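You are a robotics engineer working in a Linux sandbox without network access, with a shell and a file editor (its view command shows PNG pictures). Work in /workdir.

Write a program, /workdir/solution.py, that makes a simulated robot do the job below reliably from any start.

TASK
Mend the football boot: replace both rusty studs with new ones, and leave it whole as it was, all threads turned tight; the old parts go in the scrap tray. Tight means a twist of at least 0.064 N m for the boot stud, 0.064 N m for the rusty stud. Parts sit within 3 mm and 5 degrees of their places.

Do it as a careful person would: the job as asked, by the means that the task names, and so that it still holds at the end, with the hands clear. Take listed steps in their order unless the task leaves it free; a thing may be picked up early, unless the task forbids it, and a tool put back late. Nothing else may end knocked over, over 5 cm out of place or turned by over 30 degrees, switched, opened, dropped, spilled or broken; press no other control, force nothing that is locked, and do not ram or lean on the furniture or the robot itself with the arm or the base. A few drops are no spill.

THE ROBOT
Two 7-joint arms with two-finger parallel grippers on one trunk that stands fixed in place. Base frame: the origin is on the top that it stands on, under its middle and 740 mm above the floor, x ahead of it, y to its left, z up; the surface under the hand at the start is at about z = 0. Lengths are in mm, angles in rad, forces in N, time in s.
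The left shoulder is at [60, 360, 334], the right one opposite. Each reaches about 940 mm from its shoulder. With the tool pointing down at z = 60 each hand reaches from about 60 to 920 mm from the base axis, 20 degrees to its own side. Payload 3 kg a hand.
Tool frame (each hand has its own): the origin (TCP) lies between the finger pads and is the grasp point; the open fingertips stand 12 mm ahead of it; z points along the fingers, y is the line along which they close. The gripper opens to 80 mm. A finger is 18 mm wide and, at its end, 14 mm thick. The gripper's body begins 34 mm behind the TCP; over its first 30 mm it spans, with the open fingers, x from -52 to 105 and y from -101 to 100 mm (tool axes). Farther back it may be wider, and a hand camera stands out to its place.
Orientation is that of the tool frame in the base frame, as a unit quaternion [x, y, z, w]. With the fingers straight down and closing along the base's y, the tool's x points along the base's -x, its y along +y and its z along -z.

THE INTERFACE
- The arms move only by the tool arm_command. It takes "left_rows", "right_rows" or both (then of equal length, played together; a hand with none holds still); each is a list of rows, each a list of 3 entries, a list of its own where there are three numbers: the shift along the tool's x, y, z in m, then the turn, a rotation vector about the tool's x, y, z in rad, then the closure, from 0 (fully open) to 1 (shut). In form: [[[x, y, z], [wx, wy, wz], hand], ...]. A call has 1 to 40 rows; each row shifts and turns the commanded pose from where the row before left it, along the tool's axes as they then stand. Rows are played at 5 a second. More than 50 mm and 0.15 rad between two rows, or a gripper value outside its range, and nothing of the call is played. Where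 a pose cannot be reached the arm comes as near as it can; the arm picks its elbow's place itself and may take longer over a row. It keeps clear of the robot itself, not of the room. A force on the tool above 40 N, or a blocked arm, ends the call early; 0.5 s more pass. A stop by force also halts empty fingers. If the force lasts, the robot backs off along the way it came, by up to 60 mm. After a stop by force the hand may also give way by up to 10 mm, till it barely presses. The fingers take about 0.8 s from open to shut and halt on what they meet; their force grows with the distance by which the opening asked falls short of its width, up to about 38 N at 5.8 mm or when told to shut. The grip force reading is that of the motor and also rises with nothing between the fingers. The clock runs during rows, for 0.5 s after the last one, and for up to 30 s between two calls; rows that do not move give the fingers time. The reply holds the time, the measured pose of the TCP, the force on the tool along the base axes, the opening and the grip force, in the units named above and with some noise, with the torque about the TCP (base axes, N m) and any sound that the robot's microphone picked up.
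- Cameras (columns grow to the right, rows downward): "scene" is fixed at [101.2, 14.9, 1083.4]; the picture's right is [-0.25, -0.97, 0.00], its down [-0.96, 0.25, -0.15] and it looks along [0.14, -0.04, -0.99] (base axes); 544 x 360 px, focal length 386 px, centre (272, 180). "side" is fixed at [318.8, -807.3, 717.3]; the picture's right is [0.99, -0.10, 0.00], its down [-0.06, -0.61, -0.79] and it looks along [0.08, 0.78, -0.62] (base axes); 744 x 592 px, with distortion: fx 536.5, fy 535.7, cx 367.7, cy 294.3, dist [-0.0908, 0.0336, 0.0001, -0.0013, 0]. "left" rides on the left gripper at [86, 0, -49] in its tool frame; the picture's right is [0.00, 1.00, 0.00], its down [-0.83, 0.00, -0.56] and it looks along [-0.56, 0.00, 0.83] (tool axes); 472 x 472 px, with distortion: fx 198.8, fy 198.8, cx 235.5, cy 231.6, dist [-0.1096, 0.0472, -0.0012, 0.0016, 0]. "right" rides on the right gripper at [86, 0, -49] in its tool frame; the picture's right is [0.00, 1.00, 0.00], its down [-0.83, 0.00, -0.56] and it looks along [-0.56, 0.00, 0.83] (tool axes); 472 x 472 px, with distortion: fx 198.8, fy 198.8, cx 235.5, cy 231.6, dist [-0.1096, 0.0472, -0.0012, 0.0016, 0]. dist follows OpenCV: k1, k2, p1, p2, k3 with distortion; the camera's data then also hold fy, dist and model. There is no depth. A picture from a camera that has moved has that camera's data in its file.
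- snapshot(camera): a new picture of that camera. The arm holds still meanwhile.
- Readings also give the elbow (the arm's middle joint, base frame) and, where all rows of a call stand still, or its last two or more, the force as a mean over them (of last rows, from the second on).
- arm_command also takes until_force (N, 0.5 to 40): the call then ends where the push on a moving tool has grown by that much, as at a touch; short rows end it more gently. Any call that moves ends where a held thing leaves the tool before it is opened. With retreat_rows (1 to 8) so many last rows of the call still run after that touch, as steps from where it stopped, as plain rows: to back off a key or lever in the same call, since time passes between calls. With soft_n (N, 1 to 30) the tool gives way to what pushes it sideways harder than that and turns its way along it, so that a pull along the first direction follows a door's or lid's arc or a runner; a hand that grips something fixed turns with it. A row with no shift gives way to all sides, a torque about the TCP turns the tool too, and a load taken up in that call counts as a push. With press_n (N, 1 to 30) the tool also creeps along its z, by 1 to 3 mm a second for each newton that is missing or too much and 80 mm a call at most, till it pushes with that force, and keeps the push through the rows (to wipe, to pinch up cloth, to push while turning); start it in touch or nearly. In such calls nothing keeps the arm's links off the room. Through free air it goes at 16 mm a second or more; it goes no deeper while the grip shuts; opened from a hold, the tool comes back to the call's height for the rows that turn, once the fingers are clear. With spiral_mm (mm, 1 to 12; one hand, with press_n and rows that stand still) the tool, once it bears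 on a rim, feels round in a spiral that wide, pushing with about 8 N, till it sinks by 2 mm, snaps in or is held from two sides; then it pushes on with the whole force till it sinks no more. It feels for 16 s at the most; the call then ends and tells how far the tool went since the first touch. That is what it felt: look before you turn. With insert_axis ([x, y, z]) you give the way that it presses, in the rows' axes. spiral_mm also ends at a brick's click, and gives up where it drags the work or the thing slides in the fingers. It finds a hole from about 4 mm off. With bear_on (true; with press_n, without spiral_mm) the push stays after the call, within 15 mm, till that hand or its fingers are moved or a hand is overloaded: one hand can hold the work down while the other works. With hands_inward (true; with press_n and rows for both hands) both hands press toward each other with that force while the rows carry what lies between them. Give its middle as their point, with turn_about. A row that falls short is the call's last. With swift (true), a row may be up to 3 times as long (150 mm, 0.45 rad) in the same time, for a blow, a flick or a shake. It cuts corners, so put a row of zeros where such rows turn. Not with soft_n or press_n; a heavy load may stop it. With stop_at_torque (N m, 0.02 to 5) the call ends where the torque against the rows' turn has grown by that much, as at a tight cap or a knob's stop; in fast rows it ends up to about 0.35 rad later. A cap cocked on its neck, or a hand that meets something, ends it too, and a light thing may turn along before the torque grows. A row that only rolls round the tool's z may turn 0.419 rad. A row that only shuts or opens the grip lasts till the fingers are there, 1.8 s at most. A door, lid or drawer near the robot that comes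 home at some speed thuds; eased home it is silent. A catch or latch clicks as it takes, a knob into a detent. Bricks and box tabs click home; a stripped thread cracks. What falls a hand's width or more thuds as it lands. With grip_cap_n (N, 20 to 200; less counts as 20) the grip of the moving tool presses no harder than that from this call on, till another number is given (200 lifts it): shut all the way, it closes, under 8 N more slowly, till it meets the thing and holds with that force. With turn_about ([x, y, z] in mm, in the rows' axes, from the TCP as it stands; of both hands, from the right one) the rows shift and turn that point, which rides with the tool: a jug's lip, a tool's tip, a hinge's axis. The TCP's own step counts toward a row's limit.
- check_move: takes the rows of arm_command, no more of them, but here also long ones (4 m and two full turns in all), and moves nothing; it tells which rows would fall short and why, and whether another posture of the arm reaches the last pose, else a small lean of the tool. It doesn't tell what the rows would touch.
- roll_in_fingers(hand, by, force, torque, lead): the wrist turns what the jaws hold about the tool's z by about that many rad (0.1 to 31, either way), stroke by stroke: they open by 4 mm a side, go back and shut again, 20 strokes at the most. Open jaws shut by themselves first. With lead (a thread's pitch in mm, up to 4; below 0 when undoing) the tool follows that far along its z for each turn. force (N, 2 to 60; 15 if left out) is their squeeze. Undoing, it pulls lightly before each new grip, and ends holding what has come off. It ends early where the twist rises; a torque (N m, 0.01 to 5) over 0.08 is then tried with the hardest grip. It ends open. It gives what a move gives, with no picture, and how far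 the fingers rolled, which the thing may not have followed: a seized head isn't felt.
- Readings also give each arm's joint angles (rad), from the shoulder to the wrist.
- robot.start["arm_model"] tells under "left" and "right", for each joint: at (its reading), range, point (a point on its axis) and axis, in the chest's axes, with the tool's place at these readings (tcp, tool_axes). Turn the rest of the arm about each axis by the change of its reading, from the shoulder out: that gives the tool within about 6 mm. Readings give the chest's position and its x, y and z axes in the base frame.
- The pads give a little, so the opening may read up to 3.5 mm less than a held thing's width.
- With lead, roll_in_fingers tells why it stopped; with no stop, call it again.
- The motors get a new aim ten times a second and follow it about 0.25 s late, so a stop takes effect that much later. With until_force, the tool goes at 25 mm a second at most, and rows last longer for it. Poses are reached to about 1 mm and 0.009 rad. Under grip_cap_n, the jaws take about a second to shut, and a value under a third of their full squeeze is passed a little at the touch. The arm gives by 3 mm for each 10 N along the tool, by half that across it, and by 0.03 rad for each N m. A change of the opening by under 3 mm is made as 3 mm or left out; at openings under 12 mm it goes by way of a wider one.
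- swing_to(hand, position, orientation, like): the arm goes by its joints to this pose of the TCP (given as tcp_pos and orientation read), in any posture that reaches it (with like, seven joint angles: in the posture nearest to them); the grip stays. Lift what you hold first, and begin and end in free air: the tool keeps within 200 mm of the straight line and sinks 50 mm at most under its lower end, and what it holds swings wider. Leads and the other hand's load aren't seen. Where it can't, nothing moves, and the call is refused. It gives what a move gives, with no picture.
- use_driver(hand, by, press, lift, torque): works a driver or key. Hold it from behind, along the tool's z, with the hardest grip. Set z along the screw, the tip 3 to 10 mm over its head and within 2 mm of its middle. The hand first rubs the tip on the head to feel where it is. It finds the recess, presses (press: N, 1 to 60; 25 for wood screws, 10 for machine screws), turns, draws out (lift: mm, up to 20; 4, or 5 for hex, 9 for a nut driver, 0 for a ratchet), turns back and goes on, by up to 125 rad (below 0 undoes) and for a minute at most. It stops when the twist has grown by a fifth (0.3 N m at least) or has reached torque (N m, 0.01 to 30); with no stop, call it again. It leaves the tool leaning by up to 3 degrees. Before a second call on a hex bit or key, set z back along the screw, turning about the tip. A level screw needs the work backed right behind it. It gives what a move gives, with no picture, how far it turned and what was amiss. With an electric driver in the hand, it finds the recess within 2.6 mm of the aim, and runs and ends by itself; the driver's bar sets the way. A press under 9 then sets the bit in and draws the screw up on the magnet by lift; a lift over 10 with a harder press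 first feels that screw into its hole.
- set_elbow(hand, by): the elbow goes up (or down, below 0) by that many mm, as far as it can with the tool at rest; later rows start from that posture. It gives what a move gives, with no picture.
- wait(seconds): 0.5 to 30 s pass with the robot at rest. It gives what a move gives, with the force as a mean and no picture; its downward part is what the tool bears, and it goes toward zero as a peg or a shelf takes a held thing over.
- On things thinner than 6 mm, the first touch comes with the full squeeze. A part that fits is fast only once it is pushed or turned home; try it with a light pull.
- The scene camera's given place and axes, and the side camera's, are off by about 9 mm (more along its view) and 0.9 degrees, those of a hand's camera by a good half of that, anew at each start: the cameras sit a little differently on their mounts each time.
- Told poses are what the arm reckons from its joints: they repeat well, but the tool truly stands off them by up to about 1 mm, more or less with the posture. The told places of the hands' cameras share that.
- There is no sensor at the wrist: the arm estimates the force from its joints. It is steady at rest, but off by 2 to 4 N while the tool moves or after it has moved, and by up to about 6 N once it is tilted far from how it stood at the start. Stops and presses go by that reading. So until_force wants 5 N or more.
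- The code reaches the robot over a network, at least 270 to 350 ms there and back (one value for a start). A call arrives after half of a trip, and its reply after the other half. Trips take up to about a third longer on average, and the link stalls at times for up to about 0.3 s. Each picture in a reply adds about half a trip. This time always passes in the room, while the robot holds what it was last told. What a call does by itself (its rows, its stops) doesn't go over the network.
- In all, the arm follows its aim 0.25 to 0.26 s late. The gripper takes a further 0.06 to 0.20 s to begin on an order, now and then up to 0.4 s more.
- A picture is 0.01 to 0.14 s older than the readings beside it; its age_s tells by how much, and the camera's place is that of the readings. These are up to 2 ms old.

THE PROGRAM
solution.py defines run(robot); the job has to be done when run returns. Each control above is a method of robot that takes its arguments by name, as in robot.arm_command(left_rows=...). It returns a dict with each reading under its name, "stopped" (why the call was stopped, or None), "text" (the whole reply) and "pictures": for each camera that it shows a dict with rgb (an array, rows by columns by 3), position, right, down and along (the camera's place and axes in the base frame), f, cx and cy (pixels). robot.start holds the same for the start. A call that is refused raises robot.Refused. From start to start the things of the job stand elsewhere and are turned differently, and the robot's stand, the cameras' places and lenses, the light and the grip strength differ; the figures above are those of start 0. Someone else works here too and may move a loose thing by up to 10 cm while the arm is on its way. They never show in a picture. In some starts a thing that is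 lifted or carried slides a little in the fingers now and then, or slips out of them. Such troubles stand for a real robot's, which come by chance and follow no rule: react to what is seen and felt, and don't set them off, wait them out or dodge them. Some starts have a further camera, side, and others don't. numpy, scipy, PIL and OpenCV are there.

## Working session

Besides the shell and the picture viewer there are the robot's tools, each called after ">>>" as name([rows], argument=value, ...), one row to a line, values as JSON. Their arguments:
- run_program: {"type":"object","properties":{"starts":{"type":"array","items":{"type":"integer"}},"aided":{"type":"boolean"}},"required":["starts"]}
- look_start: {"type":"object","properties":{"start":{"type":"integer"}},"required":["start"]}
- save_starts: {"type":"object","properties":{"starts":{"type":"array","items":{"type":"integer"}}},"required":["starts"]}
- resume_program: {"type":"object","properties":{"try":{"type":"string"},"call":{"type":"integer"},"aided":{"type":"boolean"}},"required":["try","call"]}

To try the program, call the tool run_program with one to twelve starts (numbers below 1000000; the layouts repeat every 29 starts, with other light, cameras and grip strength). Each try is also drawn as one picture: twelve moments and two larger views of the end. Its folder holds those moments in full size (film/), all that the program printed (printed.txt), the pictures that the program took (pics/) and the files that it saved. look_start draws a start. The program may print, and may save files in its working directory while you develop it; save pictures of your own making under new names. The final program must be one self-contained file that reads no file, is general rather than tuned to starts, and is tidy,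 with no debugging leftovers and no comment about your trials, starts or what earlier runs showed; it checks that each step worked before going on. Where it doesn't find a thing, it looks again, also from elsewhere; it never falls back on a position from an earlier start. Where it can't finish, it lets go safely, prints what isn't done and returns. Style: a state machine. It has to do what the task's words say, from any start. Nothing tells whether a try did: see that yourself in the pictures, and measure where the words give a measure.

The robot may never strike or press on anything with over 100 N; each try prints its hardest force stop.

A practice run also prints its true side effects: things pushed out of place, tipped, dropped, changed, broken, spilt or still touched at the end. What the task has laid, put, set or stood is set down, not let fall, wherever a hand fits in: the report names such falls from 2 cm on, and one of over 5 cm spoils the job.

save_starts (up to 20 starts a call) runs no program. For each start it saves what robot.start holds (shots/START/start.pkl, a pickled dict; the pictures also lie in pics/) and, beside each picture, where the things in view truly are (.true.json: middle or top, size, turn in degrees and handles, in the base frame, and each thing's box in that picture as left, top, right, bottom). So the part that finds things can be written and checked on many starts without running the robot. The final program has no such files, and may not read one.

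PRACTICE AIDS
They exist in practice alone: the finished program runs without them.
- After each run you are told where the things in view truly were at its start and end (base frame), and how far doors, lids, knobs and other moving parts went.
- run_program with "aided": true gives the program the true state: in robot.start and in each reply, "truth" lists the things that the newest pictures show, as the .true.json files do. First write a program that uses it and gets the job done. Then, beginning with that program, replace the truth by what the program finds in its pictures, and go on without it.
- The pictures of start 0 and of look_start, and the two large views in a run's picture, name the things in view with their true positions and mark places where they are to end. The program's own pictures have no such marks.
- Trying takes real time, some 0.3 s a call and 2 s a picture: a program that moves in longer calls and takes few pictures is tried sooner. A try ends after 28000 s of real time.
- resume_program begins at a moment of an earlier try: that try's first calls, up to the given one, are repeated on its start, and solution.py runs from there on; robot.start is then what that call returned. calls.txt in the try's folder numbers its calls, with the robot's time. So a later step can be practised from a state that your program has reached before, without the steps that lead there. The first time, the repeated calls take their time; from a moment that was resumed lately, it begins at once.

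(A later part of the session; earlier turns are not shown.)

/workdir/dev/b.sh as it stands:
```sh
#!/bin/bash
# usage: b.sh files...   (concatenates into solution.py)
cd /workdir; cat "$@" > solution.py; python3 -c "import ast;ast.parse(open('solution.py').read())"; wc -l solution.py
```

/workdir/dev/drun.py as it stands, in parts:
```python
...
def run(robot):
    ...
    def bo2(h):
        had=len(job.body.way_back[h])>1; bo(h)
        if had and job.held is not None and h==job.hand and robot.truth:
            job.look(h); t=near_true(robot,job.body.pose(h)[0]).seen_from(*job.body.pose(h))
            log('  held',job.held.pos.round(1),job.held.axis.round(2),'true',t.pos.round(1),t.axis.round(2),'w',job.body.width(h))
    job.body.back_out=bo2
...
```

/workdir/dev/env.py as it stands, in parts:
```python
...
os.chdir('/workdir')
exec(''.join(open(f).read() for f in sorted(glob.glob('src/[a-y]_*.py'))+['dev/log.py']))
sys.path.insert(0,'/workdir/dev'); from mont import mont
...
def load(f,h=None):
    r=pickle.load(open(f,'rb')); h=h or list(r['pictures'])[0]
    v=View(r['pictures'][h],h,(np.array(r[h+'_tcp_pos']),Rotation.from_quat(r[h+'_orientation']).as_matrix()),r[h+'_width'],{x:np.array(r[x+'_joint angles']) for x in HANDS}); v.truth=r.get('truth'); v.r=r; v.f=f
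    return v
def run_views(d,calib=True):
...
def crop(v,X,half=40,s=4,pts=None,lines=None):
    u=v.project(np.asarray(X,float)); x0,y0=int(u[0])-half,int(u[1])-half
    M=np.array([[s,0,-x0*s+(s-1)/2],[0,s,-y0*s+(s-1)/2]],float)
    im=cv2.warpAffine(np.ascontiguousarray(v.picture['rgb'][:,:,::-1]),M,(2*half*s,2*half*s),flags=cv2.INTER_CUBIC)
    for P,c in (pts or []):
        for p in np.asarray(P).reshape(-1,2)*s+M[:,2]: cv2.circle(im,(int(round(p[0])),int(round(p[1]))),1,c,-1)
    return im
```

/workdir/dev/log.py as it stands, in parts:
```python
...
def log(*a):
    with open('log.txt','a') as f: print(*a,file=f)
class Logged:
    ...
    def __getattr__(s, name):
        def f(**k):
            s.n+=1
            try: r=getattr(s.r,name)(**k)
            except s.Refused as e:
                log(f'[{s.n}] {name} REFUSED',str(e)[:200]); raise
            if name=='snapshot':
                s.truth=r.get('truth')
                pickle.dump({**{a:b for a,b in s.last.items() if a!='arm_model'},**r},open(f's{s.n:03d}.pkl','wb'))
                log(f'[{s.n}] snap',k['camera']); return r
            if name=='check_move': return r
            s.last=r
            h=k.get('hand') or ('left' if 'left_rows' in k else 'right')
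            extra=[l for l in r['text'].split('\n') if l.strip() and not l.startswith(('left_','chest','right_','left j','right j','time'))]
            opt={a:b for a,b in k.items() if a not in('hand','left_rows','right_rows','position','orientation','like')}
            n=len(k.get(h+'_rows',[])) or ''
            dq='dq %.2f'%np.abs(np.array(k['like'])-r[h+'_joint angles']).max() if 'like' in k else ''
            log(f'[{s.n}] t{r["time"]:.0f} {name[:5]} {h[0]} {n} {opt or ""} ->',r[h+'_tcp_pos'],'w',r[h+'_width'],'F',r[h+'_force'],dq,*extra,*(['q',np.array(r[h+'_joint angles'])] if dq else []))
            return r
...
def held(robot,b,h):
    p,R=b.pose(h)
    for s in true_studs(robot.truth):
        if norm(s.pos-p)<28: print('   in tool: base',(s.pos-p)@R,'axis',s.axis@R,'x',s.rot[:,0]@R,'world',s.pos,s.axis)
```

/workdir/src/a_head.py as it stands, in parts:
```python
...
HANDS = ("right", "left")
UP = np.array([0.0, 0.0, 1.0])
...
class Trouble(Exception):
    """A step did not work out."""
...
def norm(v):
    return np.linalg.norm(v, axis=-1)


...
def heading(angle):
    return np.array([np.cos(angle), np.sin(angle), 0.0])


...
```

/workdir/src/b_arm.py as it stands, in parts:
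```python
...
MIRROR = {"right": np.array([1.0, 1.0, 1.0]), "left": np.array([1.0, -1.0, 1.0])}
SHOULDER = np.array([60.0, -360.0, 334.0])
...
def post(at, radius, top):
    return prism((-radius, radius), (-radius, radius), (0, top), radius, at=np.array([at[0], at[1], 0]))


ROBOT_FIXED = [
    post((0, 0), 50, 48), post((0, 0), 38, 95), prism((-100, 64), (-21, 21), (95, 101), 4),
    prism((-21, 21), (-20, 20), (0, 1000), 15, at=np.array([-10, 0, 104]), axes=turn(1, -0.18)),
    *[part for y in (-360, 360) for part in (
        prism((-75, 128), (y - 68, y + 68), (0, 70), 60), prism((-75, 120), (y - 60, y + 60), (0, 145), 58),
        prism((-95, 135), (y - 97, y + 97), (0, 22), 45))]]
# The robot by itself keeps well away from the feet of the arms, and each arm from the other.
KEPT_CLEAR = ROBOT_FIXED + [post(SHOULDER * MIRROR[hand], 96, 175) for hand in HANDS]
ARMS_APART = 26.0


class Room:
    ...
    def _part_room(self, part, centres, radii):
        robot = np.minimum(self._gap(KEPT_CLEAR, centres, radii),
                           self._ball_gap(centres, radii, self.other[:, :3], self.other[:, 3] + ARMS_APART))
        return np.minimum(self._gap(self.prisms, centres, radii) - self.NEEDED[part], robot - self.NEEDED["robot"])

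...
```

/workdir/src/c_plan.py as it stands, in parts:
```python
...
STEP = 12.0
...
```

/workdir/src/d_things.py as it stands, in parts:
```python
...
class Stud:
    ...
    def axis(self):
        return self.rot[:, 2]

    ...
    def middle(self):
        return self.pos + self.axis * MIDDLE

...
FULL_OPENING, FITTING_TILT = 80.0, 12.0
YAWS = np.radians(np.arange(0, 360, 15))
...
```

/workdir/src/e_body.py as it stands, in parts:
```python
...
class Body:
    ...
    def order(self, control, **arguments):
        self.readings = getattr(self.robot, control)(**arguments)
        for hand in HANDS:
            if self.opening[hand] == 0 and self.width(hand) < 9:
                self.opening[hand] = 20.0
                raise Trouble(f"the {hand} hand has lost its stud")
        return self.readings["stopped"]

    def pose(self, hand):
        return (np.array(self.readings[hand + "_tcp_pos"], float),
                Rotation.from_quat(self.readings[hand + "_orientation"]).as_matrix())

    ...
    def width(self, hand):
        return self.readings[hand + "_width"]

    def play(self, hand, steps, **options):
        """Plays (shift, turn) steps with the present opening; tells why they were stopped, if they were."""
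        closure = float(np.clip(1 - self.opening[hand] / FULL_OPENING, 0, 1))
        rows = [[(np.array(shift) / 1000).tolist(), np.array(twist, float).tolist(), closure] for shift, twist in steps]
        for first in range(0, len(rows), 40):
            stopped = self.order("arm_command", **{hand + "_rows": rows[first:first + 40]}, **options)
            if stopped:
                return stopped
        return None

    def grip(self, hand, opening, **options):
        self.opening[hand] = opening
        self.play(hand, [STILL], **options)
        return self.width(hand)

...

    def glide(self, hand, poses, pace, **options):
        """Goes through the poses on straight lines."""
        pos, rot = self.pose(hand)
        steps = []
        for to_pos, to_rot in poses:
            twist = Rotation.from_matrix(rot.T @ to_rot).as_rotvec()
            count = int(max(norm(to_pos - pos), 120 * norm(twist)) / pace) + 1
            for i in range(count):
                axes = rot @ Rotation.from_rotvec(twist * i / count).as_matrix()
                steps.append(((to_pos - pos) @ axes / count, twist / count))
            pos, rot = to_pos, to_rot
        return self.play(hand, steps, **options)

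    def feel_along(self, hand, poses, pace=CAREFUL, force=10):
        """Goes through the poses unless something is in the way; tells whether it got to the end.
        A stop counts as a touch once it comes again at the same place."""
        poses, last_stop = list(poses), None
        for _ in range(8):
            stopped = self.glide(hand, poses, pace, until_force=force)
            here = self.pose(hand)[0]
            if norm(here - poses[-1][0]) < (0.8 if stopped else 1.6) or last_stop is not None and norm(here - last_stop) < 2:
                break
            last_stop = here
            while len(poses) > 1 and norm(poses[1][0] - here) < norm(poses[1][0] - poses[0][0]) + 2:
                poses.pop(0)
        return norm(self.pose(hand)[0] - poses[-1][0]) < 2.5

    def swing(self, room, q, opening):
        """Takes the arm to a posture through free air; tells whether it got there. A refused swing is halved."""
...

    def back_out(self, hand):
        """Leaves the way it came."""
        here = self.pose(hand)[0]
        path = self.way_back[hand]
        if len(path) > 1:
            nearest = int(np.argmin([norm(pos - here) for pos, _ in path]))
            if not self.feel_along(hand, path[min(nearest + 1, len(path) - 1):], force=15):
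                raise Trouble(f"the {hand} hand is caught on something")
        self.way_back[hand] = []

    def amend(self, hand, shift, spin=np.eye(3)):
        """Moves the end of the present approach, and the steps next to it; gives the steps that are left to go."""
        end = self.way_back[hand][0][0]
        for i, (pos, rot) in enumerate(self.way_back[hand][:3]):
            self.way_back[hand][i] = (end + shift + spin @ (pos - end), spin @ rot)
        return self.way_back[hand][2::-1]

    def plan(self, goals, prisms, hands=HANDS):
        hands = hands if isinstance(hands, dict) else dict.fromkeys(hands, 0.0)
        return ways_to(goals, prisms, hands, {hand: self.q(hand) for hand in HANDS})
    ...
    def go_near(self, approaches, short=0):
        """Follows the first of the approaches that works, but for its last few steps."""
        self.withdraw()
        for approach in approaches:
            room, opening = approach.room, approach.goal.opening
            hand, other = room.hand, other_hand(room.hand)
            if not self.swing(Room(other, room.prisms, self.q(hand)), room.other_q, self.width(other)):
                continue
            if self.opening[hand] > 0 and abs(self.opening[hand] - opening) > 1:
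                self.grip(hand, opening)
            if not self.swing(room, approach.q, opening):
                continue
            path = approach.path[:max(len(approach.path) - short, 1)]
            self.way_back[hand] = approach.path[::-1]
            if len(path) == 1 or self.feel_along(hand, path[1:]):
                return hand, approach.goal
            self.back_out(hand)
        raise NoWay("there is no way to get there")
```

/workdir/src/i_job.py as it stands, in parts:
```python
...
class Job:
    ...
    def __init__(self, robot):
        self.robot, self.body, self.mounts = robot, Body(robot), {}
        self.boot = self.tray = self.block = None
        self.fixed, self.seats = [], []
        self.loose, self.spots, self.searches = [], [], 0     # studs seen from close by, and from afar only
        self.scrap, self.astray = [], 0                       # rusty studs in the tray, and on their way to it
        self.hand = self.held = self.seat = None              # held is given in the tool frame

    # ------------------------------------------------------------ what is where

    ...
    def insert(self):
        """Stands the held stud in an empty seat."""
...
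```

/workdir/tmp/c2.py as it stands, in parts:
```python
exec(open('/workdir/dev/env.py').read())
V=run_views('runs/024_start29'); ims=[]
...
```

View /workdir/tmp/o.png

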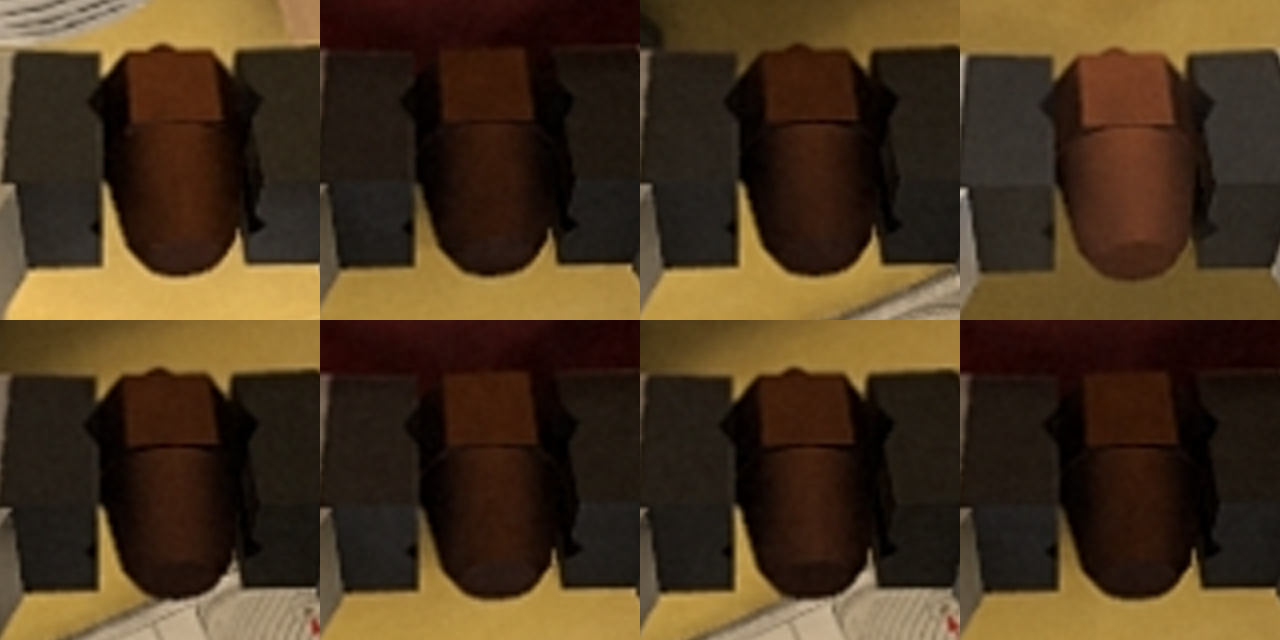

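```bash
cd /workdir; python3 - <<'E'
p='src/b_arm.py'; s=open(p).read()
s=s.replace('''# The robot by itself keeps well away from the feet of the arms, and each arm from the other.
KEPT_CLEAR = ROBOT_FIXED + [post(SHOULDER * MIRROR[hand], 96, 175) for hand in HANDS]
ARMS_APART = 26.0
''','''# The robot by itself keeps well away from the feet of its arms.
KEPT_CLEAR = ROBOT_FIXED + [post(SHOULDER * MIRROR[hand], *size) for hand in HANDS for size in ((97, 135), (84, 165))]
''')
s=s.replace("self.other[:, 3] + ARMS_APART","self.other[:, 3]")
open(p,'w').write(s)

p='src/e_body.py'; s=open(p).read()
old=s[s.index('    def play(self'):s.index('    def grip(self')]
new='''    def rows(self, hand, steps):
        closure = float(np.clip(1 - self.opening[hand] / FULL_OPENING, 0, 1))
        return [[(np.array(shift) / 1000).tolist(), np.array(twist, float).tolist(), closure] for shift, twist in steps]

    def play(self, hand, steps, **options):
        """Plays (shift, turn) steps with the present opening; tells why they were stopped, if they were."""
        for first in range(0, len(steps), 40):
            stopped = self.order("arm_command", **{hand + "_rows": self.rows(hand, steps[first:first + 40])}, **options)
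            if stopped:
                return stopped
        return None

'''
s=s.replace(old,new)
old=s[s.index('    def glide(self'):s.index('    def feel_along(self')]
new='''    def steps(self, hand, poses, pace):
        """Steps through the poses on straight lines."""
        pos, rot = self.pose(hand)
        steps = []
        for to_pos, to_rot in poses:
            twist = Rotation.from_matrix(rot.T @ to_rot).as_rotvec()
            count = int(max(norm(to_pos - pos), 120 * norm(twist)) / pace) + 1
            for i in range(count):
                axes = rot @ Rotation.from_rotvec(twist * i / count).as_matrix()
                steps.append(((to_pos - pos) @ axes / count, twist / count))
            pos, rot = to_pos, to_rot
        return steps

    def glide(self, hand, poses, pace, **options):
        return self.play(hand, self.steps(hand, poses, pace), **options)

    def reaches(self, hand, poses):
        rows = self.rows(hand, self.steps(hand, poses, 40))
        return "fall short" not in self.robot.check_move(**{hand + "_rows": rows})["text"]

'''
s=s.replace(old,new)
old=s[s.index('    def back_out(self'):s.index('    def amend(self')]
new='''    def back_out(self, hand):
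        """Leaves the way it came, or a little beside that way where the arm is stuck on it."""
        path = self.way_back[hand]
        for aside in [0 * UP] + [size * heading(angle) for size in (3, 6) for angle in YAWS[::4]] if len(path) > 1 else ():
            here, rot = self.pose(hand)
            nearest = int(np.argmin([norm(pos - here) for pos, _ in path]))
            rest = [(pos + aside, rot) for pos, rot in path[min(nearest + 1, len(path) - 1):]]
            if aside.any():
                rest.insert(0, (here + aside, rot))
            if (not aside.any() or self.reaches(hand, rest)) and self.feel_along(hand, rest, force=15):
                break
            if norm(self.pose(hand)[0] - path[-1][0]) < STEP:
                break
        else:
            if len(path) > 1:
                raise Trouble(f"the {hand} hand is caught on something")
        self.way_back[hand] = []

'''
new='''    def back_out(self, hand):
        """Leaves the way it came, or a little beside that way where the arm is stuck on it."""
        path = self.way_back[hand]
        asides = [0 * UP] + [size * heading(angle) for size in (3, 6) for angle in YAWS[::4]]
        while path and norm(self.pose(hand)[0] - path[-1][0]) > STEP - 3:
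            if not asides:
                raise Trouble(f"the {hand} hand is caught on something")
            aside, (here, axes) = asides.pop(0), self.pose(hand)
            nearest = int(np.argmin([norm(pos - here) for pos, _ in path[:-1] or path]))
            rest = [(here + aside, axes)] + [(pos + aside, rot) for pos, rot in path[nearest + 1:]]
            if not aside.any() or self.reaches(hand, rest):
                self.feel_along(hand, rest, force=15)
        self.way_back[hand] = []

'''
s=s.replace(old,new)
s=s.replace('''            if not self.swing(room, approach.q, opening):
                continue
''','''            if not self.swing(room, approach.q, opening):
                continue
            if len(approach.path) > 1 and not self.reaches(hand, approach.path[1:]):
                continue
''')
open(p,'w').write(s)

p='dev/log.py'; s=open(p).read()
s=s.replace("            if name=='check_move': return r\n","            if name=='check_move':\n                if 'every row' not in r['text']: log(f'[{s.n}] check',r['text'][:200])\n                return r\n")
open(p,'w').write(s)
p='dev/drun.py'; s=open(p).read()
s=s.replace("log('  held',job.held.pos.round(1),job.held.axis.round(2),'true',t.pos.round(1),t.axis.round(2),'w',job.body.width(h))","log('  held mid',job.held.middle.round(1),job.held.axis.round(2),'true',t.middle.round(1),t.axis.round(2),'w',job.body.width(h))")
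open(p,'w').write(s)
p='src/i_job.py'; s=open(p).read()
s=s.replace("        self.hand = self.held = self.seat = None              # held is given in the tool frame\n","        self.hand = self.held = self.seat = None              # held is given in the tool frame\n        self.door, self.pick_tilt = None, 0.0\n")
open(p,'w').write(s)
E
dev/b.sh src/[a-y]_*.py dev/log.py dev/drun.py
```

```text
1610 solution.py
```

>>> run_program(starts=[29,47], aided=true)

```text
start 29: the program ran to its end; ended at 1080 s after 178 calls; force stops 0; side effects: none; picture: runs/029_start29/film.png
truly, at the start (base frame, mm): boot stud middle [266.0, 108.0, 150.0], turned -90.0 degrees; boot stud middle [307.0, -391.0, 8.0], turned -118.0 degrees; boot stud middle [276.0, -18.0, 150.0], turned -90.0 degrees; boot stud middle [215.0, -18.0, 150.0], turned -90.0 degrees; boot stud middle [339.0, -352.0, 8.0], turned -144.0 degrees; boot stud middle [216.0, -74.0, 150.0], turned -90.0 degrees; rusty stud middle [226.0, 108.0, 150.0], turned -90.0 degrees; rusty stud middle [276.0, -74.0, 150.0], turned -90.0 degrees; scrap top [201.0, 206.0, 4.0], turned -167.0 degrees; leaflet middle [651.0, -12.0, 133.0], turned -90.0 degrees
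truly, at the end (base frame, mm): boot stud middle [266.0, 108.0, 150.0], turned -90.0 degrees; boot stud middle [276.0, -74.0, 150.0], turned -142.0 degrees; boot stud middle [276.0, -18.0, 150.0], turned -90.0 degrees; boot stud middle [215.0, -18.0, 150.0], turned -90.0 degrees; boot stud middle [226.0, 108.0, 150.0], turned 24.0 degrees; boot stud middle [216.0, -74.0, 150.0], turned -90.0 degrees; rusty stud middle [225.0, 223.0, 17.0], turned -150.0 degrees; rusty stud middle [199.0, 222.0, 12.0], turned -57.0 degrees; scrap top [196.0, 205.0, 4.0], turned -167.0 degrees

start 47: the program ran to its end; ended at 1049 s after 170 calls; force stops 0; side effects: none; picture: runs/029_start47/film.png
truly, at the start (base frame, mm): boot stud middle [266.0, 108.0, 150.0], turned -90.0 degrees; boot stud middle [348.0, -48.0, 8.0], turned 74.0 degrees; boot stud middle [276.0, -18.0, 150.0], turned -90.0 degrees; boot stud middle [215.0, -18.0, 150.0], turned -90.0 degrees; boot stud middle [360.0, -196.0, 8.0], turned -180.0 degrees; boot stud middle [216.0, -74.0, 150.0], turned -90.0 degrees; rusty stud middle [226.0, 108.0, 150.0], turned -90.0 degrees; rusty stud middle [276.0, -74.0, 150.0], turned -90.0 degrees; scrap top [413.0, 308.0, 4.0], turned -58.0 degrees; leaflet middle [616.0, 12.0, 133.0], turned -86.0 degrees; scrap tray middle [413.0, 308.0, 14.0], turned -58.0 degrees
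truly, at the end (base frame, mm): boot stud middle [266.0, 108.0, 150.0], turned -90.0 degrees; boot stud middle [226.0, 108.0, 150.0], turned -32.0 degrees; boot stud middle [276.0, -18.0, 150.0], turned -90.0 degrees; boot stud middle [215.0, -18.0, 150.0], turned -90.0 degrees; boot stud middle [276.0, -74.0, 150.0], turned -75.0 degrees; boot stud middle [216.0, -74.0, 150.0], turned -90.0 degrees; rusty stud middle [399.0, 326.0, 17.0], turned -180.0 degrees; rusty stud middle [414.0, 302.0, 17.0], turned 30.0 degrees; scrap top [413.0, 309.0, 4.0], turned -58.0 degrees
```

```bash
cd /workdir; cat > dev/L.sh <<'E'
#!/bin/bash
# condensed log
sed -e 's/ q \[.*$//' -e 's/; the commanded pose now.*$//' -e 's/the force on the tool changed by as much as was asked/FORCE/' -e "s/{'until_force': \([0-9]*\)}/u\1/" -e 's/ (right hand)//; s/ (left hand)//' "$1" | cut -c1-${2:-230}
E
chmod +x dev/L.sh; dev/L.sh runs/029_start29/log.txt | awk '/## discard/{f=1} f' | grep -v "swing\|snap" 
```

```text
## discard call 34 t241
[38] t254 arm_c r 18 u10 -> [201.9, 204.7, 70.5] w 15.0 F [-1.1, -1.3, 1.4] 
  near r #0/3 c1.6 [201. 204.  22.] y-30 t0 o26 n11
[40] t257 arm_c r 10 u8 -> [200.3, 203.3, 33.5] w 15.0 F [-0.2, -2.0, 1.6] 
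[41] t261 arm_c r 20 u6 -> [201.5, 205.5, 20.0] w 15.0 F [-0.1, -1.8, 1.8]  stopped in row 18: FORCE
[42] t263 arm_c r 7 u6 -> [201.0, 205.0, 19.9] w 15.0 F [-0.3, -1.4, 2.0]  stopped in row 4: FORCE
[43] t264 arm_c r 1  -> [201.0, 205.1, 19.8] w 26.0 F [-0.1, -1.2, 1.6] 
[44] t271 arm_c r 31 u15 -> [202.1, 202.9, 142.2] w 26.0 F [-1.3, -1.3, -1.4] 
## choose call 44 t271
## unscrew call 44 t271
[47] t283 arm_c r 9 u10 -> [225.7, 108.4, 179.9] w 26.0 F [-0.6, -2.3, 2.2] 
  near r #0/6 c7.5 [226. 108. 157.] y0 t0 o26 n6
[48] t286 arm_c r 9  -> [225.2, 108.7, 181.0] w 26.0 F [0.3, -0.8, 1.1] 
[50] t290 arm_c r 17  -> [225.3, 108.5, 179.4] w 26.0 F [-0.8, -1.4, 0.0] 
[52] t293 arm_c r 9  -> [225.3, 108.8, 179.9] w 26.0 F [0.3, -2.4, 1.1] 
[53] t297 arm_c r 15 u8 -> [226.8, 107.9, 156.6] w 26.0 F [0.5, -1.4, 2.6] 
[54] t371 roll_ r  {'force': 15, 'by': -25, 'lead': -0.4} -> [226.2, 107.9, 158.4] w 28.3 F [-0.2, -1.8, 0.0]  fingers rolled: -17.104 strokes: 6
[55] t372 arm_c r 1 u8 -> [226.1, 107.9, 157.2] w 28.3 F [-0.1, -1.6, 0.1] 
[56] t442 roll_ r  {'force': 15, 'by': -25, 'lead': -0.4} -> [225.6, 108.1, 157.7] w 25.3 F [0.1, -1.2, 0.3]  fingers rolled: -16.406 strokes: 6
[57] t443 arm_c r 1 u8 -> [226.7, 108.0, 157.8] w 25.3 F [0.0, -1.2, 0.5] 
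[58] t474 roll_ r  {'force': 15, 'by': -25, 'lead': -0.4} -> [226.1, 108.0, 162.7] w 15.4 F [-0.1, -1.6, 0.1]  fingers rolled: -6.283 strokes: 3 stopped: it has come off its thread and is still held
[59] t475 arm_c r 1  -> [226.1, 108.0, 162.6] w 15.0 F [-0.1, -1.6, 0.2] 
[60] t478 arm_c r 15 u15 -> [225.7, 107.6, 216.8] w 15.0 F [0.6, -2.5, -1.1] 
  held mid [0.  0.  5.5] [ 0.  0. -1.] true [0.2 0.4 3.8] [-0.01 -0.   -1.  ] w 15.0
  seats [('missing', [0.9, -56.2], [276.9, -74.2, 143.2]), ('missing', [-39.3, -0.1], [226.7, 107.9, 143.2])] spots [[339.0, -354.0, 8.0], [305.0, -393.0, 8.0], [259.0, 241.0, 8.0], [604.0, -140.0, 8.0]] {'right': array([-6.85,  1
## discard call 61 t478
[65] t492 arm_c r 18 u10 -> [225.8, 223.4, 69.7] w 15.0 F [0.1, -1.0, 1.0] 
  near r #0/6 c4.9 [225. 223.  22.] y-30 t0 o26 n11
[67] t496 arm_c r 10 u8 -> [225.4, 222.7, 33.7] w 15.0 F [0.1, -1.7, 1.4] 
[68] t500 arm_c r 20 u6 -> [225.5, 222.7, 20.2] w 15.0 F [0.8, -2.3, 1.7]  stopped in row 18: FORCE
[69] t502 arm_c r 7 u6 -> [225.5, 222.6, 20.2] w 15.0 F [1.4, -1.9, 1.3]  stopped in row 5: FORCE
[70] t503 arm_c r 1  -> [225.5, 222.6, 20.2] w 26.0 F [1.4, -2.1, 0.9] 
[71] t510 arm_c r 31 u15 -> [225.1, 222.7, 141.9] w 26.0 F [-0.4, -0.9, -0.8] 
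## choose call 71 t510
## pick call 71 t510
[72] t512 arm_c r 1  -> [225.1, 222.7, 141.8] w 30.0 F [-0.5, -0.8, -0.8] 
[76] t518 arm_c r 3 u10 -> [388.9, -354.2, 62.2] w 30.0 F [0.5, -1.3, 1.2] 
  near r #0/3 c0.2 [ 389. -354.   63.] y180 t30 o30 n2
  fit 0.85 [ 338. -352.    8.] ax [-0.6  0.8  0. ]  err [-1.2 -0.4  0. ] tool [ 1.  -0.4  0.6] ang 0
  fit 0.75 [ 306. -391.    8.] ax [-0.9  0.5  0. ]  err [-0.9 -0.5  0. ] tool [ 0.8 -0.5  0.5] ang 2
[78] t521 arm_c r 4 u15 -> [389.0, -354.1, 74.3] w 30.0 F [1.0, -1.0, -0.3] 
[81] t527 arm_c l 1  -> [528.1, 360.2, 638.0] w 29.8 F [0.5, 0.4, 0.5] 
[85] t535 arm_c l 9 u10 -> [335.3, -349.9, 39.6] w 29.8 F [-0.4, 1.4, -0.9] 
  near l #0/2 c1.4 [ 336. -350.   15.] y126 t-12 o30 n6
  fit 0.73 [ 339. -354.    8.] ax [ 0.6 -0.8  0. ]  err [ 0.5 -1.8  0. ] tool [-1.7 -0.7  0.4] ang 2
[87] t540 arm_c l 15 u8 -> [336.2, -348.9, 14.1] w 29.8 F [-0.5, 0.4, 0.1] 
[88] t541 arm_c l 1  -> [336.1, -348.9, 14.0] w 16.9 F [-0.6, 0.5, 0.2] 
[89] t545 arm_c l 16 u15 -> [335.4, -349.3, 75.0] w 16.9 F [0.1, 0.4, -1.2] 
  held mid [-2.5  0.   6.7] [ 0.98  0.   -0.21] true [-2.4  0.5  6.6] [ 0.98  0.   -0.21] w 16.9
## insert call 90 t545
[95] t556 arm_c l 12 u10 -> [279.9, -79.7, 171.8] w 16.9 F [1.1, 1.1, -0.6] 
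  near l #0/3 c1.7 [280. -79. 160.] y120 t78 o27 n6
[96] t557 arm_c l 1 u8 -> [279.8, -79.6, 172.0] w 16.9 F [1.2, 0.6, -0.7] 
[97] t561 arm_c l 21 u6 -> [279.4, -79.7, 158.2] w 16.9 F [0.7, 1.1, 1.7]  stopped in row 15: FORCE
[98] t562 arm_c l 7 u6 -> [279.4, -79.7, 158.2] w 16.9 F [0.7, 1.1, 1.3]  stopped in row 4: FORCE
[99] t567 arm_c l 3 {'press_n': 6, 'spiral_mm': 5, 'insert_axis': [-0.9781201768802534, 0.00027625028275618524, 0.2080404846791193]} -> [279.4, -79.8, 158.1] w 16.9 F [0.2, 0.8, 2.2]  the left tool went since the first touch: [0.0
[100] t568 arm_c l 1  -> [279.4, -79.7, 158.1] w 27.0 F [0.3, 1.2, 1.0] 
[101] t572 arm_c l 16 u15 -> [279.5, -79.3, 219.4] w 27.0 F [1.4, 1.5, -0.2] 
## choose call 101 t572
## unscrew call 101 t572
[104] t582 arm_c r 1  -> [527.4, -360.2, 637.8] w 26.0 F [0.5, 0.0, 1.2] 
[108] t588 arm_c r 6 u10 -> [276.8, -74.4, 182.9] w 26.0 F [-0.2, -2.0, 1.0] 
  near r #0/6 c5.0 [277. -74. 159.] y-120 t0 o26 n5
[109] t592 arm_c r 15 u8 -> [276.9, -73.8, 159.4] w 26.0 F [0.0, -2.5, 0.7] 
[110] t613 roll_ r  {'force': 15, 'by': -4, 'lead': -0.4} -> [277.2, -72.9, 160.8] w 27.7 F [1.1, -1.8, -0.4]  fingers rolled: -3.997 strokes: 3
[111] t614 arm_c r 1 u8 -> [276.6, -73.8, 159.7] w 27.7 F [1.6, -1.7, -0.2] 
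[112] t639 roll_ r  {'force': 15, 'by': -4, 'lead': -0.4} -> [274.8, -75.2, 164.8] w 15.2 F [0.8, -0.7, 0.1]  fingers rolled: -3.997 strokes: 3 stopped: it has come off its thread and is still held
[113] t640 arm_c r 1  -> [274.8, -75.2, 164.8] w 15.2 F [0.9, -0.8, 0.2] 
[114] t644 arm_c r 12 u15 -> [277.1, -74.6, 207.5] w 15.2 F [0.9, -1.7, 0.4] 
  held mid [0.  0.  5.5] [ 0.  0. -1.] true [1.1 0.1 5.5] [ 0.  0. -1.] w 15.2
  seats [('missing', [-1.1, -0.2], [276.9, -74.2, 143.2]), ('missing', [-39.3, -0.1], [226.7, 107.9, 143.2])] spots [[259.0, 241.0, 8.0], [604.0, -140.0, 8.0], [356.0, -222.0, 8.0], [621.0, -112.0, 8.0]] {'right': array([-6.85,  1
## insert call 115 t644
[118] t650 arm_c r 12 u10 -> [227.0, 107.5, 173.2] w 15.2 F [0.8, -0.1, 2.4] 
  near r #0/3 c1.5 [227. 108. 161.] y30 t0 o27 n6
[119] t651 arm_c r 1 u8 -> [227.0, 107.7, 173.3] w 15.2 F [0.7, -0.1, 2.0] 
[120] t655 arm_c r 21 u6 -> [226.8, 108.7, 161.0] w 15.0 F [0.7, -1.4, 1.9]  stopped in row 16: FORCE
[121] t657 arm_c r 8 u6 -> [226.0, 108.2, 160.3] w 15.2 F [1.0, -1.4, 1.6]  stopped in row 3: FORCE
[122] t660 arm_c r 3 {'press_n': 6, 'spiral_mm': 5, 'insert_axis': [0.0020397348344715193, -0.0077349944507214075, 0.9999680041594593]} -> [225.9, 108.1, 160.2] w 15.2 F [1.4, -1.0, 1.4]  the right tool went since the first touch:
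[123] t661 arm_c r 1  -> [225.9, 108.1, 160.1] w 27.2 F [0.9, -1.2, 1.3] 
[124] t665 arm_c r 16 u15 -> [226.8, 108.1, 221.4] w 27.2 F [0.6, -1.4, -0.1] 
## choose call 124 t665
## tighten call 124 t665
[127] t670 arm_c r 6 u10 -> [227.3, 108.3, 184.3] w 27.2 F [0.4, -0.8, 1.3] 
  near r #0/3 c2.8 [227. 108. 160.] y0 t0 o26 n5
[128] t674 arm_c r 15 u8 -> [226.2, 107.6, 160.1] w 27.2 F [0.4, -1.1, 0.8] 
[129] t736 roll_ r  {'force': 15, 'by': 25, 'lead': 0.8, 'torque': 0.14} -> [226.0, 108.0, 157.4] w 28.3 F [1.0, -0.6, 0.2]  fingers rolled: 19.373 strokes: 7
[130] t813 roll_ r  {'force': 15, 'by': 25, 'lead': 0.8, 'torque': 0.14} -> [226.1, 108.0, 155.6] w 28.1 F [0.7, -2.1, -0.3]  fingers rolled: 17.837 strokes: 8 stopped: the twist at the wrist rose to the torque asked for
[131] t824 roll_ r  {'force': 15, 'by': 25, 'lead': 0.8, 'torque': 0.14} -> [226.1, 108.1, 155.5] w 28.1 F [0.3, -1.7, 0.2]  fingers rolled: 0.017 strokes: 2 stopped: the twist at the wrist rose to the torque asked for
[132] t826 arm_c r 1  -> [226.1, 108.0, 155.5] w 25.1 F [0.3, -1.6, 0.1] 
[133] t830 arm_c r 14 u15 -> [226.8, 107.6, 208.2] w 25.1 F [1.1, -0.7, 0.9] 
## choose call 133 t830
## pick call 133 t830
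[136] t836 arm_c l 1  -> [528.0, 359.7, 637.9] w 30.0 F [0.8, 0.5, -0.7] 
[140] t846 arm_c l 18 u10 -> [303.6, -389.9, 38.9] w 30.0 F [0.7, 1.4, 0.1] 
  near l #0/1 c1.2 [ 303. -390.   15.] y150 t-12 o30 n9
  fit 0.76 [ 307. -392.    8.] ax [ 0.9 -0.5  0. ]  err [ 0.5 -1.1  0. ] tool [-0.9 -0.7  0.2] ang 3
[142] t850 arm_c l 15 u8 -> [302.3, -388.8, 14.9] w 30.0 F [0.3, -0.1, 0.0] 
[143] t852 arm_c l 1  -> [302.5, -388.8, 14.9] w 16.9 F [0.5, 0.0, 0.2] 
[144] t858 arm_c l 25 u15 -> [308.6, -390.0, 109.0] w 16.9 F [0.2, 0.7, -1.4] 
  held mid [-2.9  0.   7.7] [ 0.98 -0.   -0.21] true [-3.3  0.5  7.8] [ 0.98 -0.03 -0.2 ] w 16.9
## insert call 145 t858
[149] t866 arm_c l 12 u10 -> [279.9, -80.2, 171.9] w 16.9 F [0.4, 1.3, 0.2] 
  near l #0/3 c1.6 [280. -80. 160.] y120 t78 o27 n6
[150] t868 arm_c l 1 u8 -> [279.8, -80.3, 172.1] w 16.9 F [1.0, 1.4, 0.1] 
[151] t871 arm_c l 20 u6 -> [279.7, -80.9, 159.4] w 16.7 F [0.5, 0.4, 0.4]  stopped in row 14: FORCE
[152] t873 arm_c l 8 u6 -> [279.8, -80.9, 159.4] w 16.7 F [0.3, 0.3, 0.6]  stopped in row 4: FORCE
[153] t877 arm_c l 3 {'press_n': 6, 'spiral_mm': 5, 'insert_axis': [-0.9781589468259171, -0.003194347845666523, 0.20783375781199193]} -> [279.8, -81.0, 159.4] w 16.5 F [1.1, 0.5, 0.3]  the left tool went since the first touch: [0.
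[154] t878 arm_c l 1  -> [279.8, -81.0, 159.3] w 26.6 F [0.9, 1.0, -0.2] 
[155] t882 arm_c l 16 u15 -> [280.4, -79.8, 219.5] w 26.6 F [0.9, 1.0, 0.0] 
## choose call 155 t882
## tighten call 155 t882
[158] t888 arm_c l 6 u10 -> [276.4, -74.1, 183.6] w 26.6 F [0.6, 1.3, -0.1] 
  near l #0/3 c0.9 [277. -74. 160.] y75 t0 o26 n5
[159] t892 arm_c l 15 u8 -> [277.1, -74.6, 160.9] w 26.6 F [1.1, 0.2, 0.6] 
[160] t954 roll_ l  {'force': 15, 'by': 25, 'lead': 0.8, 'torque': 0.14} -> [275.9, -74.2, 157.9] w 28.3 F [0.5, 1.1, -0.1]  fingers rolled: 18.326 strokes: 7
[161] t1014 roll_ l  {'force': 15, 'by': 25, 'lead': 0.8, 'torque': 0.14} -> [275.8, -74.1, 157.2] w 27.7 F [1.0, 1.2, 0.7]  fingers rolled: 16.406 strokes: 6
[162] t1038 roll_ l  {'force': 15, 'by': 25, 'lead': 0.8, 'torque': 0.14} -> [275.7, -74.0, 157.0] w 26.4 F [0.5, 0.3, -0.5]  fingers rolled: 2.356 strokes: 3 stopped: the twist at the wrist rose to the torque asked for
[163] t1050 roll_ l  {'force': 15, 'by': 25, 'lead': 0.8, 'torque': 0.14} -> [275.8, -74.0, 156.9] w 25.5 F [0.7, 1.1, -1.2]  fingers rolled: 0.0 strokes: 2 stopped: the twist at the wrist rose to the torque asked for
[164] t1051 arm_c l 1  -> [275.8, -74.0, 156.9] w 25.5 F [0.7, 1.1, -1.2] 
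[165] t1055 arm_c l 14 u15 -> [276.7, -74.2, 208.0] w 25.5 F [0.8, 1.0, -1.3] 
## choose call 165 t1055
## check call 165 t1055
[168] t1062 arm_c r 1  -> [527.8, -360.4, 639.0] w 30.0 F [0.9, -0.1, -1.3] 
  near r #0/3 c0.2 [272.  44. 278.] y-120 t30 o30 n1
[174] t1072 arm_c r 9 u10 -> [244.8, 228.8, 102.6] w 30.0 F [2.7, -1.0, 2.2] 
  near r #0/3 c0.2 [245. 229. 103.] y-150 t30 o30 n4
[176] t1075 arm_c r 10 u15 -> [244.7, 229.1, 139.3] w 30.0 F [3.4, -0.5, 0.0] 
```

View /workdir/runs/029_start29/film.png

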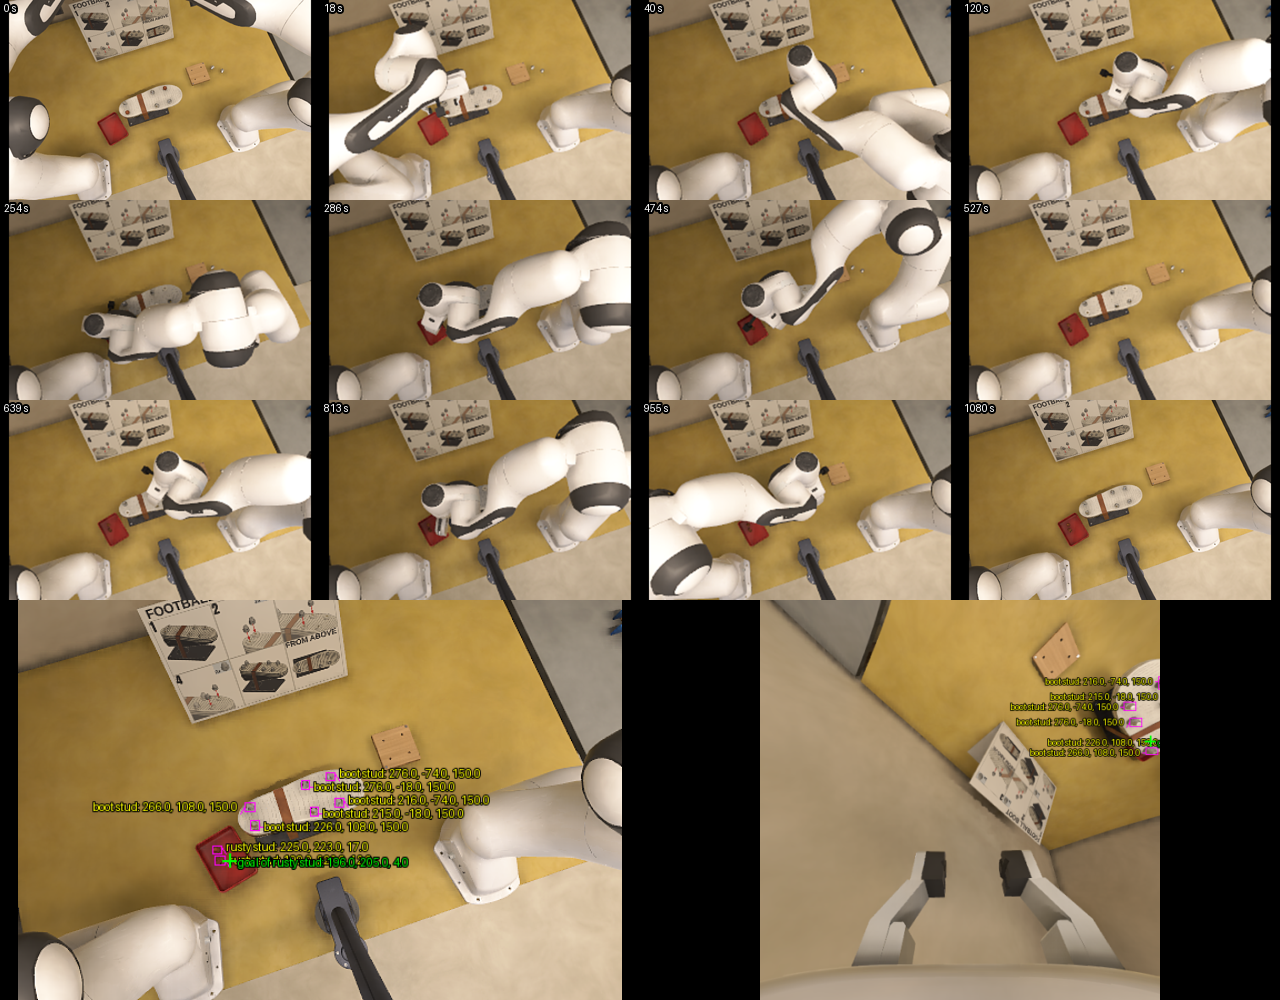

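```bash
cd /workdir; grep -h "since the first" runs/029_start*/log.txt | sed 's/.*the \(left\|right\) tool went/went/' | cut -c1-250; dev/L.sh runs/029_start47/log.txt | grep "^##\|^  \|check\|REFUS\|reach" | grep -v "choose" | cut -c1-170; python3 - <<'E'
import pickle,glob
for f in sorted(glob.glob('/workdir/runs/029_start29/s[0-9]*.pkl')):
    r=pickle.load(open(f,'rb')); print(f[-7:-4],[t['top'] for t in r['truth'] if t['name']=='scrap'],end='; ')
E
```

```text
went since the first touch: [0.0, 0.0, 0.0] stopped in row 3 (left hand): it sank and bears again, or is held from two sides; the commanded pose is now the measured one
went since the first touch: [-0.1, -0.1, -0.1] stopped in row 3 (right hand): it sank and bears again, or is held from two sides; the commanded pose is now the measured one
went since the first touch: [0.0, -0.1, 0.0] stopped in row 3 (left hand): it sank and bears again, or is held from two sides; the commanded pose is now the measured one
went since the first touch: [0.0, 0.0, 0.0] stopped in row 3 (right hand): it sank and bears again, or is held from two sides; the commanded pose is now the measured one
went since the first touch: [0.0, 0.0, -0.2] stopped in row 3 (right hand): it sank and bears again, or is held from two sides; the commanded pose is now the measured one
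went since the first touch: [0.0, 0.0, 0.0] stopped in row 3 (right hand): it sank and bears again, or is held from two sides; the commanded pose is now the measured one
## survey call 0 t0
  near r #0/3 c0.1 [ 384. -260.  331.] y180 t34 o80 n1
  near r #0/3 c0.1 [ 214. -100.  331.] y180 t34 o80 n1
  near r #0/3 c0.2 [494. -60. 331.] y180 t34 o80 n1
  near l #0/3 c0.2 [384. 260. 331.] y180 t34 o80 n1
  near l #0/3 c0.1 [214. 100. 331.] y180 t34 o80 n1
  near l #0/3 c0.2 [494.  60. 331.] y180 t34 o80 n1
  seats [('rusty', [0.5, -0.9], [276.5, -74.9, 143.2]), ('rusty', [0.5, -0.9], [226.5, 107.1, 143.2])] spots [[356.0, -200.0, 8.0], [342.0, -50.0, 8.0], [788.0, 245.0, 8.
## unscrew call 16 t24
  near l #0/3 c2.5 [277. -75. 157.] y75 t0 o26 n6
  held mid [0.  0.  5.5] [ 0.  0. -1.] true [-0.7 -0.3  4. ] [-0.01 -0.02 -1.  ] w 15.0
  seats [('missing', [0.4, -56.0], [276.4, -74.0, 143.2]), ('rusty', [0.5, -0.9], [226.5, 107.1, 143.2])] spots [[356.0, -200.0, 8.0], [342.0, -50.0, 8.0], [788.0, 245.0,
## discard call 34 t235
  near l #0/3 c0.9 [413. 302.  22.] y-150 t0 o26 n5
## unscrew call 42 t255
  near r #0/6 c5.4 [226. 107. 157.] y0 t0 o26 n6
  held mid [0.  0.  5.5] [ 0.  0. -1.] true [-0.4 -0.2  4. ] [-0.02 -0.   -1.  ] w 15.0
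  seats [('missing', [0.4, -56.0], [276.4, -74.0, 143.2]), ('missing', [-40.6, 0.6], [225.4, 108.6, 143.2])] spots [[356.0, -200.0, 8.0], [342.0, -50.0, 8.0], [788.0, 245
## discard call 63 t468
  near r #0/3 c2.9 [399. 326.  22.] y-60 t0 o26 n6
## pick call 72 t492
  near r #0/3 c0.2 [ 399. -175.   63.] y-150 t30 o30 n2
  fit 0.85 [ 358. -198.    8.] ax [-0.  1.  0.]  err [-1.9 -1.6  0. ] tool [ 2.1 -0.4  1.2] ang 1
  near r #0/3 c0.1 [385. -26.  63.] y-150 t30 o30 n2
  fit 0.88 [346. -49.   8.] ax [ 1.  -0.3  0. ]  err [-2.3 -0.9  0. ] tool [2.1 0.4 1.2] ang 0
  near r #0/3 c1.1 [349. -50.  15.] y-16 t-12 o30 n9
  fit 0.63 [344. -46.   8.] ax [-1.   0.3  0. ]  err [-4.   2.2  0. ] tool [-4.4 -1.   0.9] ang 0
  held mid [-2.4  0.   7.8] [ 0.98 -0.   -0.22] true [-0.8  0.3  7.3] [ 0.98 -0.   -0.21] w 16.8
## insert call 93 t535
  near r #0/3 c1.8 [283. -72. 160.] y-165 t78 o27 n5
## unscrew call 103 t561
  near r #0/6 c4.6 [276. -74. 159.] y-120 t0 o26 n5
  held mid [0.  0.  5.5] [ 0.  0. -1.] true [ 0.9 -0.4  5.3] [-0.01 -0.   -1.  ] w 15.0
  seats [('missing', [0.4, -1.0], [276.4, -74.0, 143.2]), ('missing', [-40.6, 0.6], [225.4, 108.6, 143.2])] spots [[788.0, 245.0, 8.0], [296.0, 117.0, 20.0], [291.0, -63.
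## insert call 112 t596
  near r #0/3 c1.5 [225. 109. 161.] y30 t0 o27 n6
## tighten call 121 t620
  near r #0/3 c2.3 [225. 109. 160.] y15 t0 o26 n5
## pick call 132 t806
  near r #0/1 c2.4 [ 358. -194.   15.] y91 t-12 o30 n11
  fit 0.60 [ 359. -201.    8.] ax [ 0. -1.  0.]  err [-1.4 -4.7  0. ] tool [-4.5 -1.5  1. ] ang 1
  held mid [-0.9  0.   7.6] [ 0.98 -0.   -0.2 ] true [0.8 0.4 6.8] [ 0.98 -0.03 -0.21] w 17.0
## insert call 142 t836
  near r #0/3 c2.2 [283. -72. 158.] y-166 t78 o27 n5
## tighten call 152 t863
  near l #0/3 c0.8 [276. -74. 160.] y75 t0 o26 n5
## check call 164 t1037
  near l #0/3 c0.2 [221. -44. 278.] y60 t30 o30 n1
  near l #0/3 c0.2 [456. 277. 103.] y150 t30 o30 n1
003 [[201.0, 206.0, 4.0]]; 005 [[201.0, 206.0, 4.0]]; 007 [[201.0, 206.0, 4.0]]; 010 [[201.0, 206.0, 4.0]]; 012 [[201.0, 206.0, 4.0]]; 014 [[201.0, 206.0, 4.0]]; 022 [[201.0, 206.0, 4.0]]; 024 [[201.0, 206.0, 4.0]]; 034 [[201.0, 206.0, 4.0]]; 039 [[201.0, 206.0, 4.0]]; 049 [[201.0, 207.0, 4.0]]; 051 [[201.0, 207.0, 4.0]]; 061 [[201.0, 207.0, 4.0]]; 066 [[201.0, 207.0, 4.0]]; 077 [[196.0, 205.0, 4.0]]; 086 [[196.0, 205.0, 4.0]]; 090 [[196.0, 205.0, 4.0]]; 115 [[196.0, 205.0, 4.0]]; 141 [[196.0, 205.0, 4.0]]; 145 [[196.0, 205.0, 4.0]]; 171 [[196.0, 205.0, 4.0]]; 175 [[196.0, 205.0, 4.0]]; 
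```

```bash
cd /workdir; grep -n "snap" runs/029_start47/log.txt | tr '\n' ' '; cat > tmp/c3.py <<'E'
exec(open('/workdir/dev/env.py').read())
ims=[]
for d,ns in (('runs/029_start29',(86,90,141,145,115,171,175,61)),('runs/029_start47',None)):
  V=run_views(d)
  for v in V:
    n=int(v.f[-7:-4]); pos,rot=v.pose
    if ns is None: 
        if n<80: continue
    elif n not in ns: continue
    far=pos[2]>250 or abs(pos[2]-103)<3
    im=cv2.resize(v.picture['rgb'][:,:,::-1][100:372,100:372],(320,320),interpolation=cv2.INTER_CUBIC) if far else crop(v,pos+rot@[0,0,18],40,4)
    cv2.putText(im,str(n),(4,16),0,.6,(0,255,0),2); ims.append(im)
while len(ims)%4: ims.append(ims[0]*0)
cv2.imwrite('tmp/o.png',np.vstack([np.hstack(ims[i:i+4]) for i in range(0,len(ims),4)]))
E
OMP_NUM_THREADS=1 python3 tmp/c3.py
```

```text
5:[3] snap right 9:[6] snap right 13:[9] snap right 17:[12] snap left 20:[14] snap left 23:[16] snap left 32:[22] snap left 34:[24] snap left 44:[34] snap left 50:[37] snap left 66:[51] snap right 68:[53] snap right 78:[63] snap right 85:[67] snap right 98:[78] snap right 104:[83] snap right 111:[89] snap right 116:[93] snap right 139:[112] snap right 172:[138] snap right 177:[142] snap right 209:[167] snap left 212:[169] snap left 
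```

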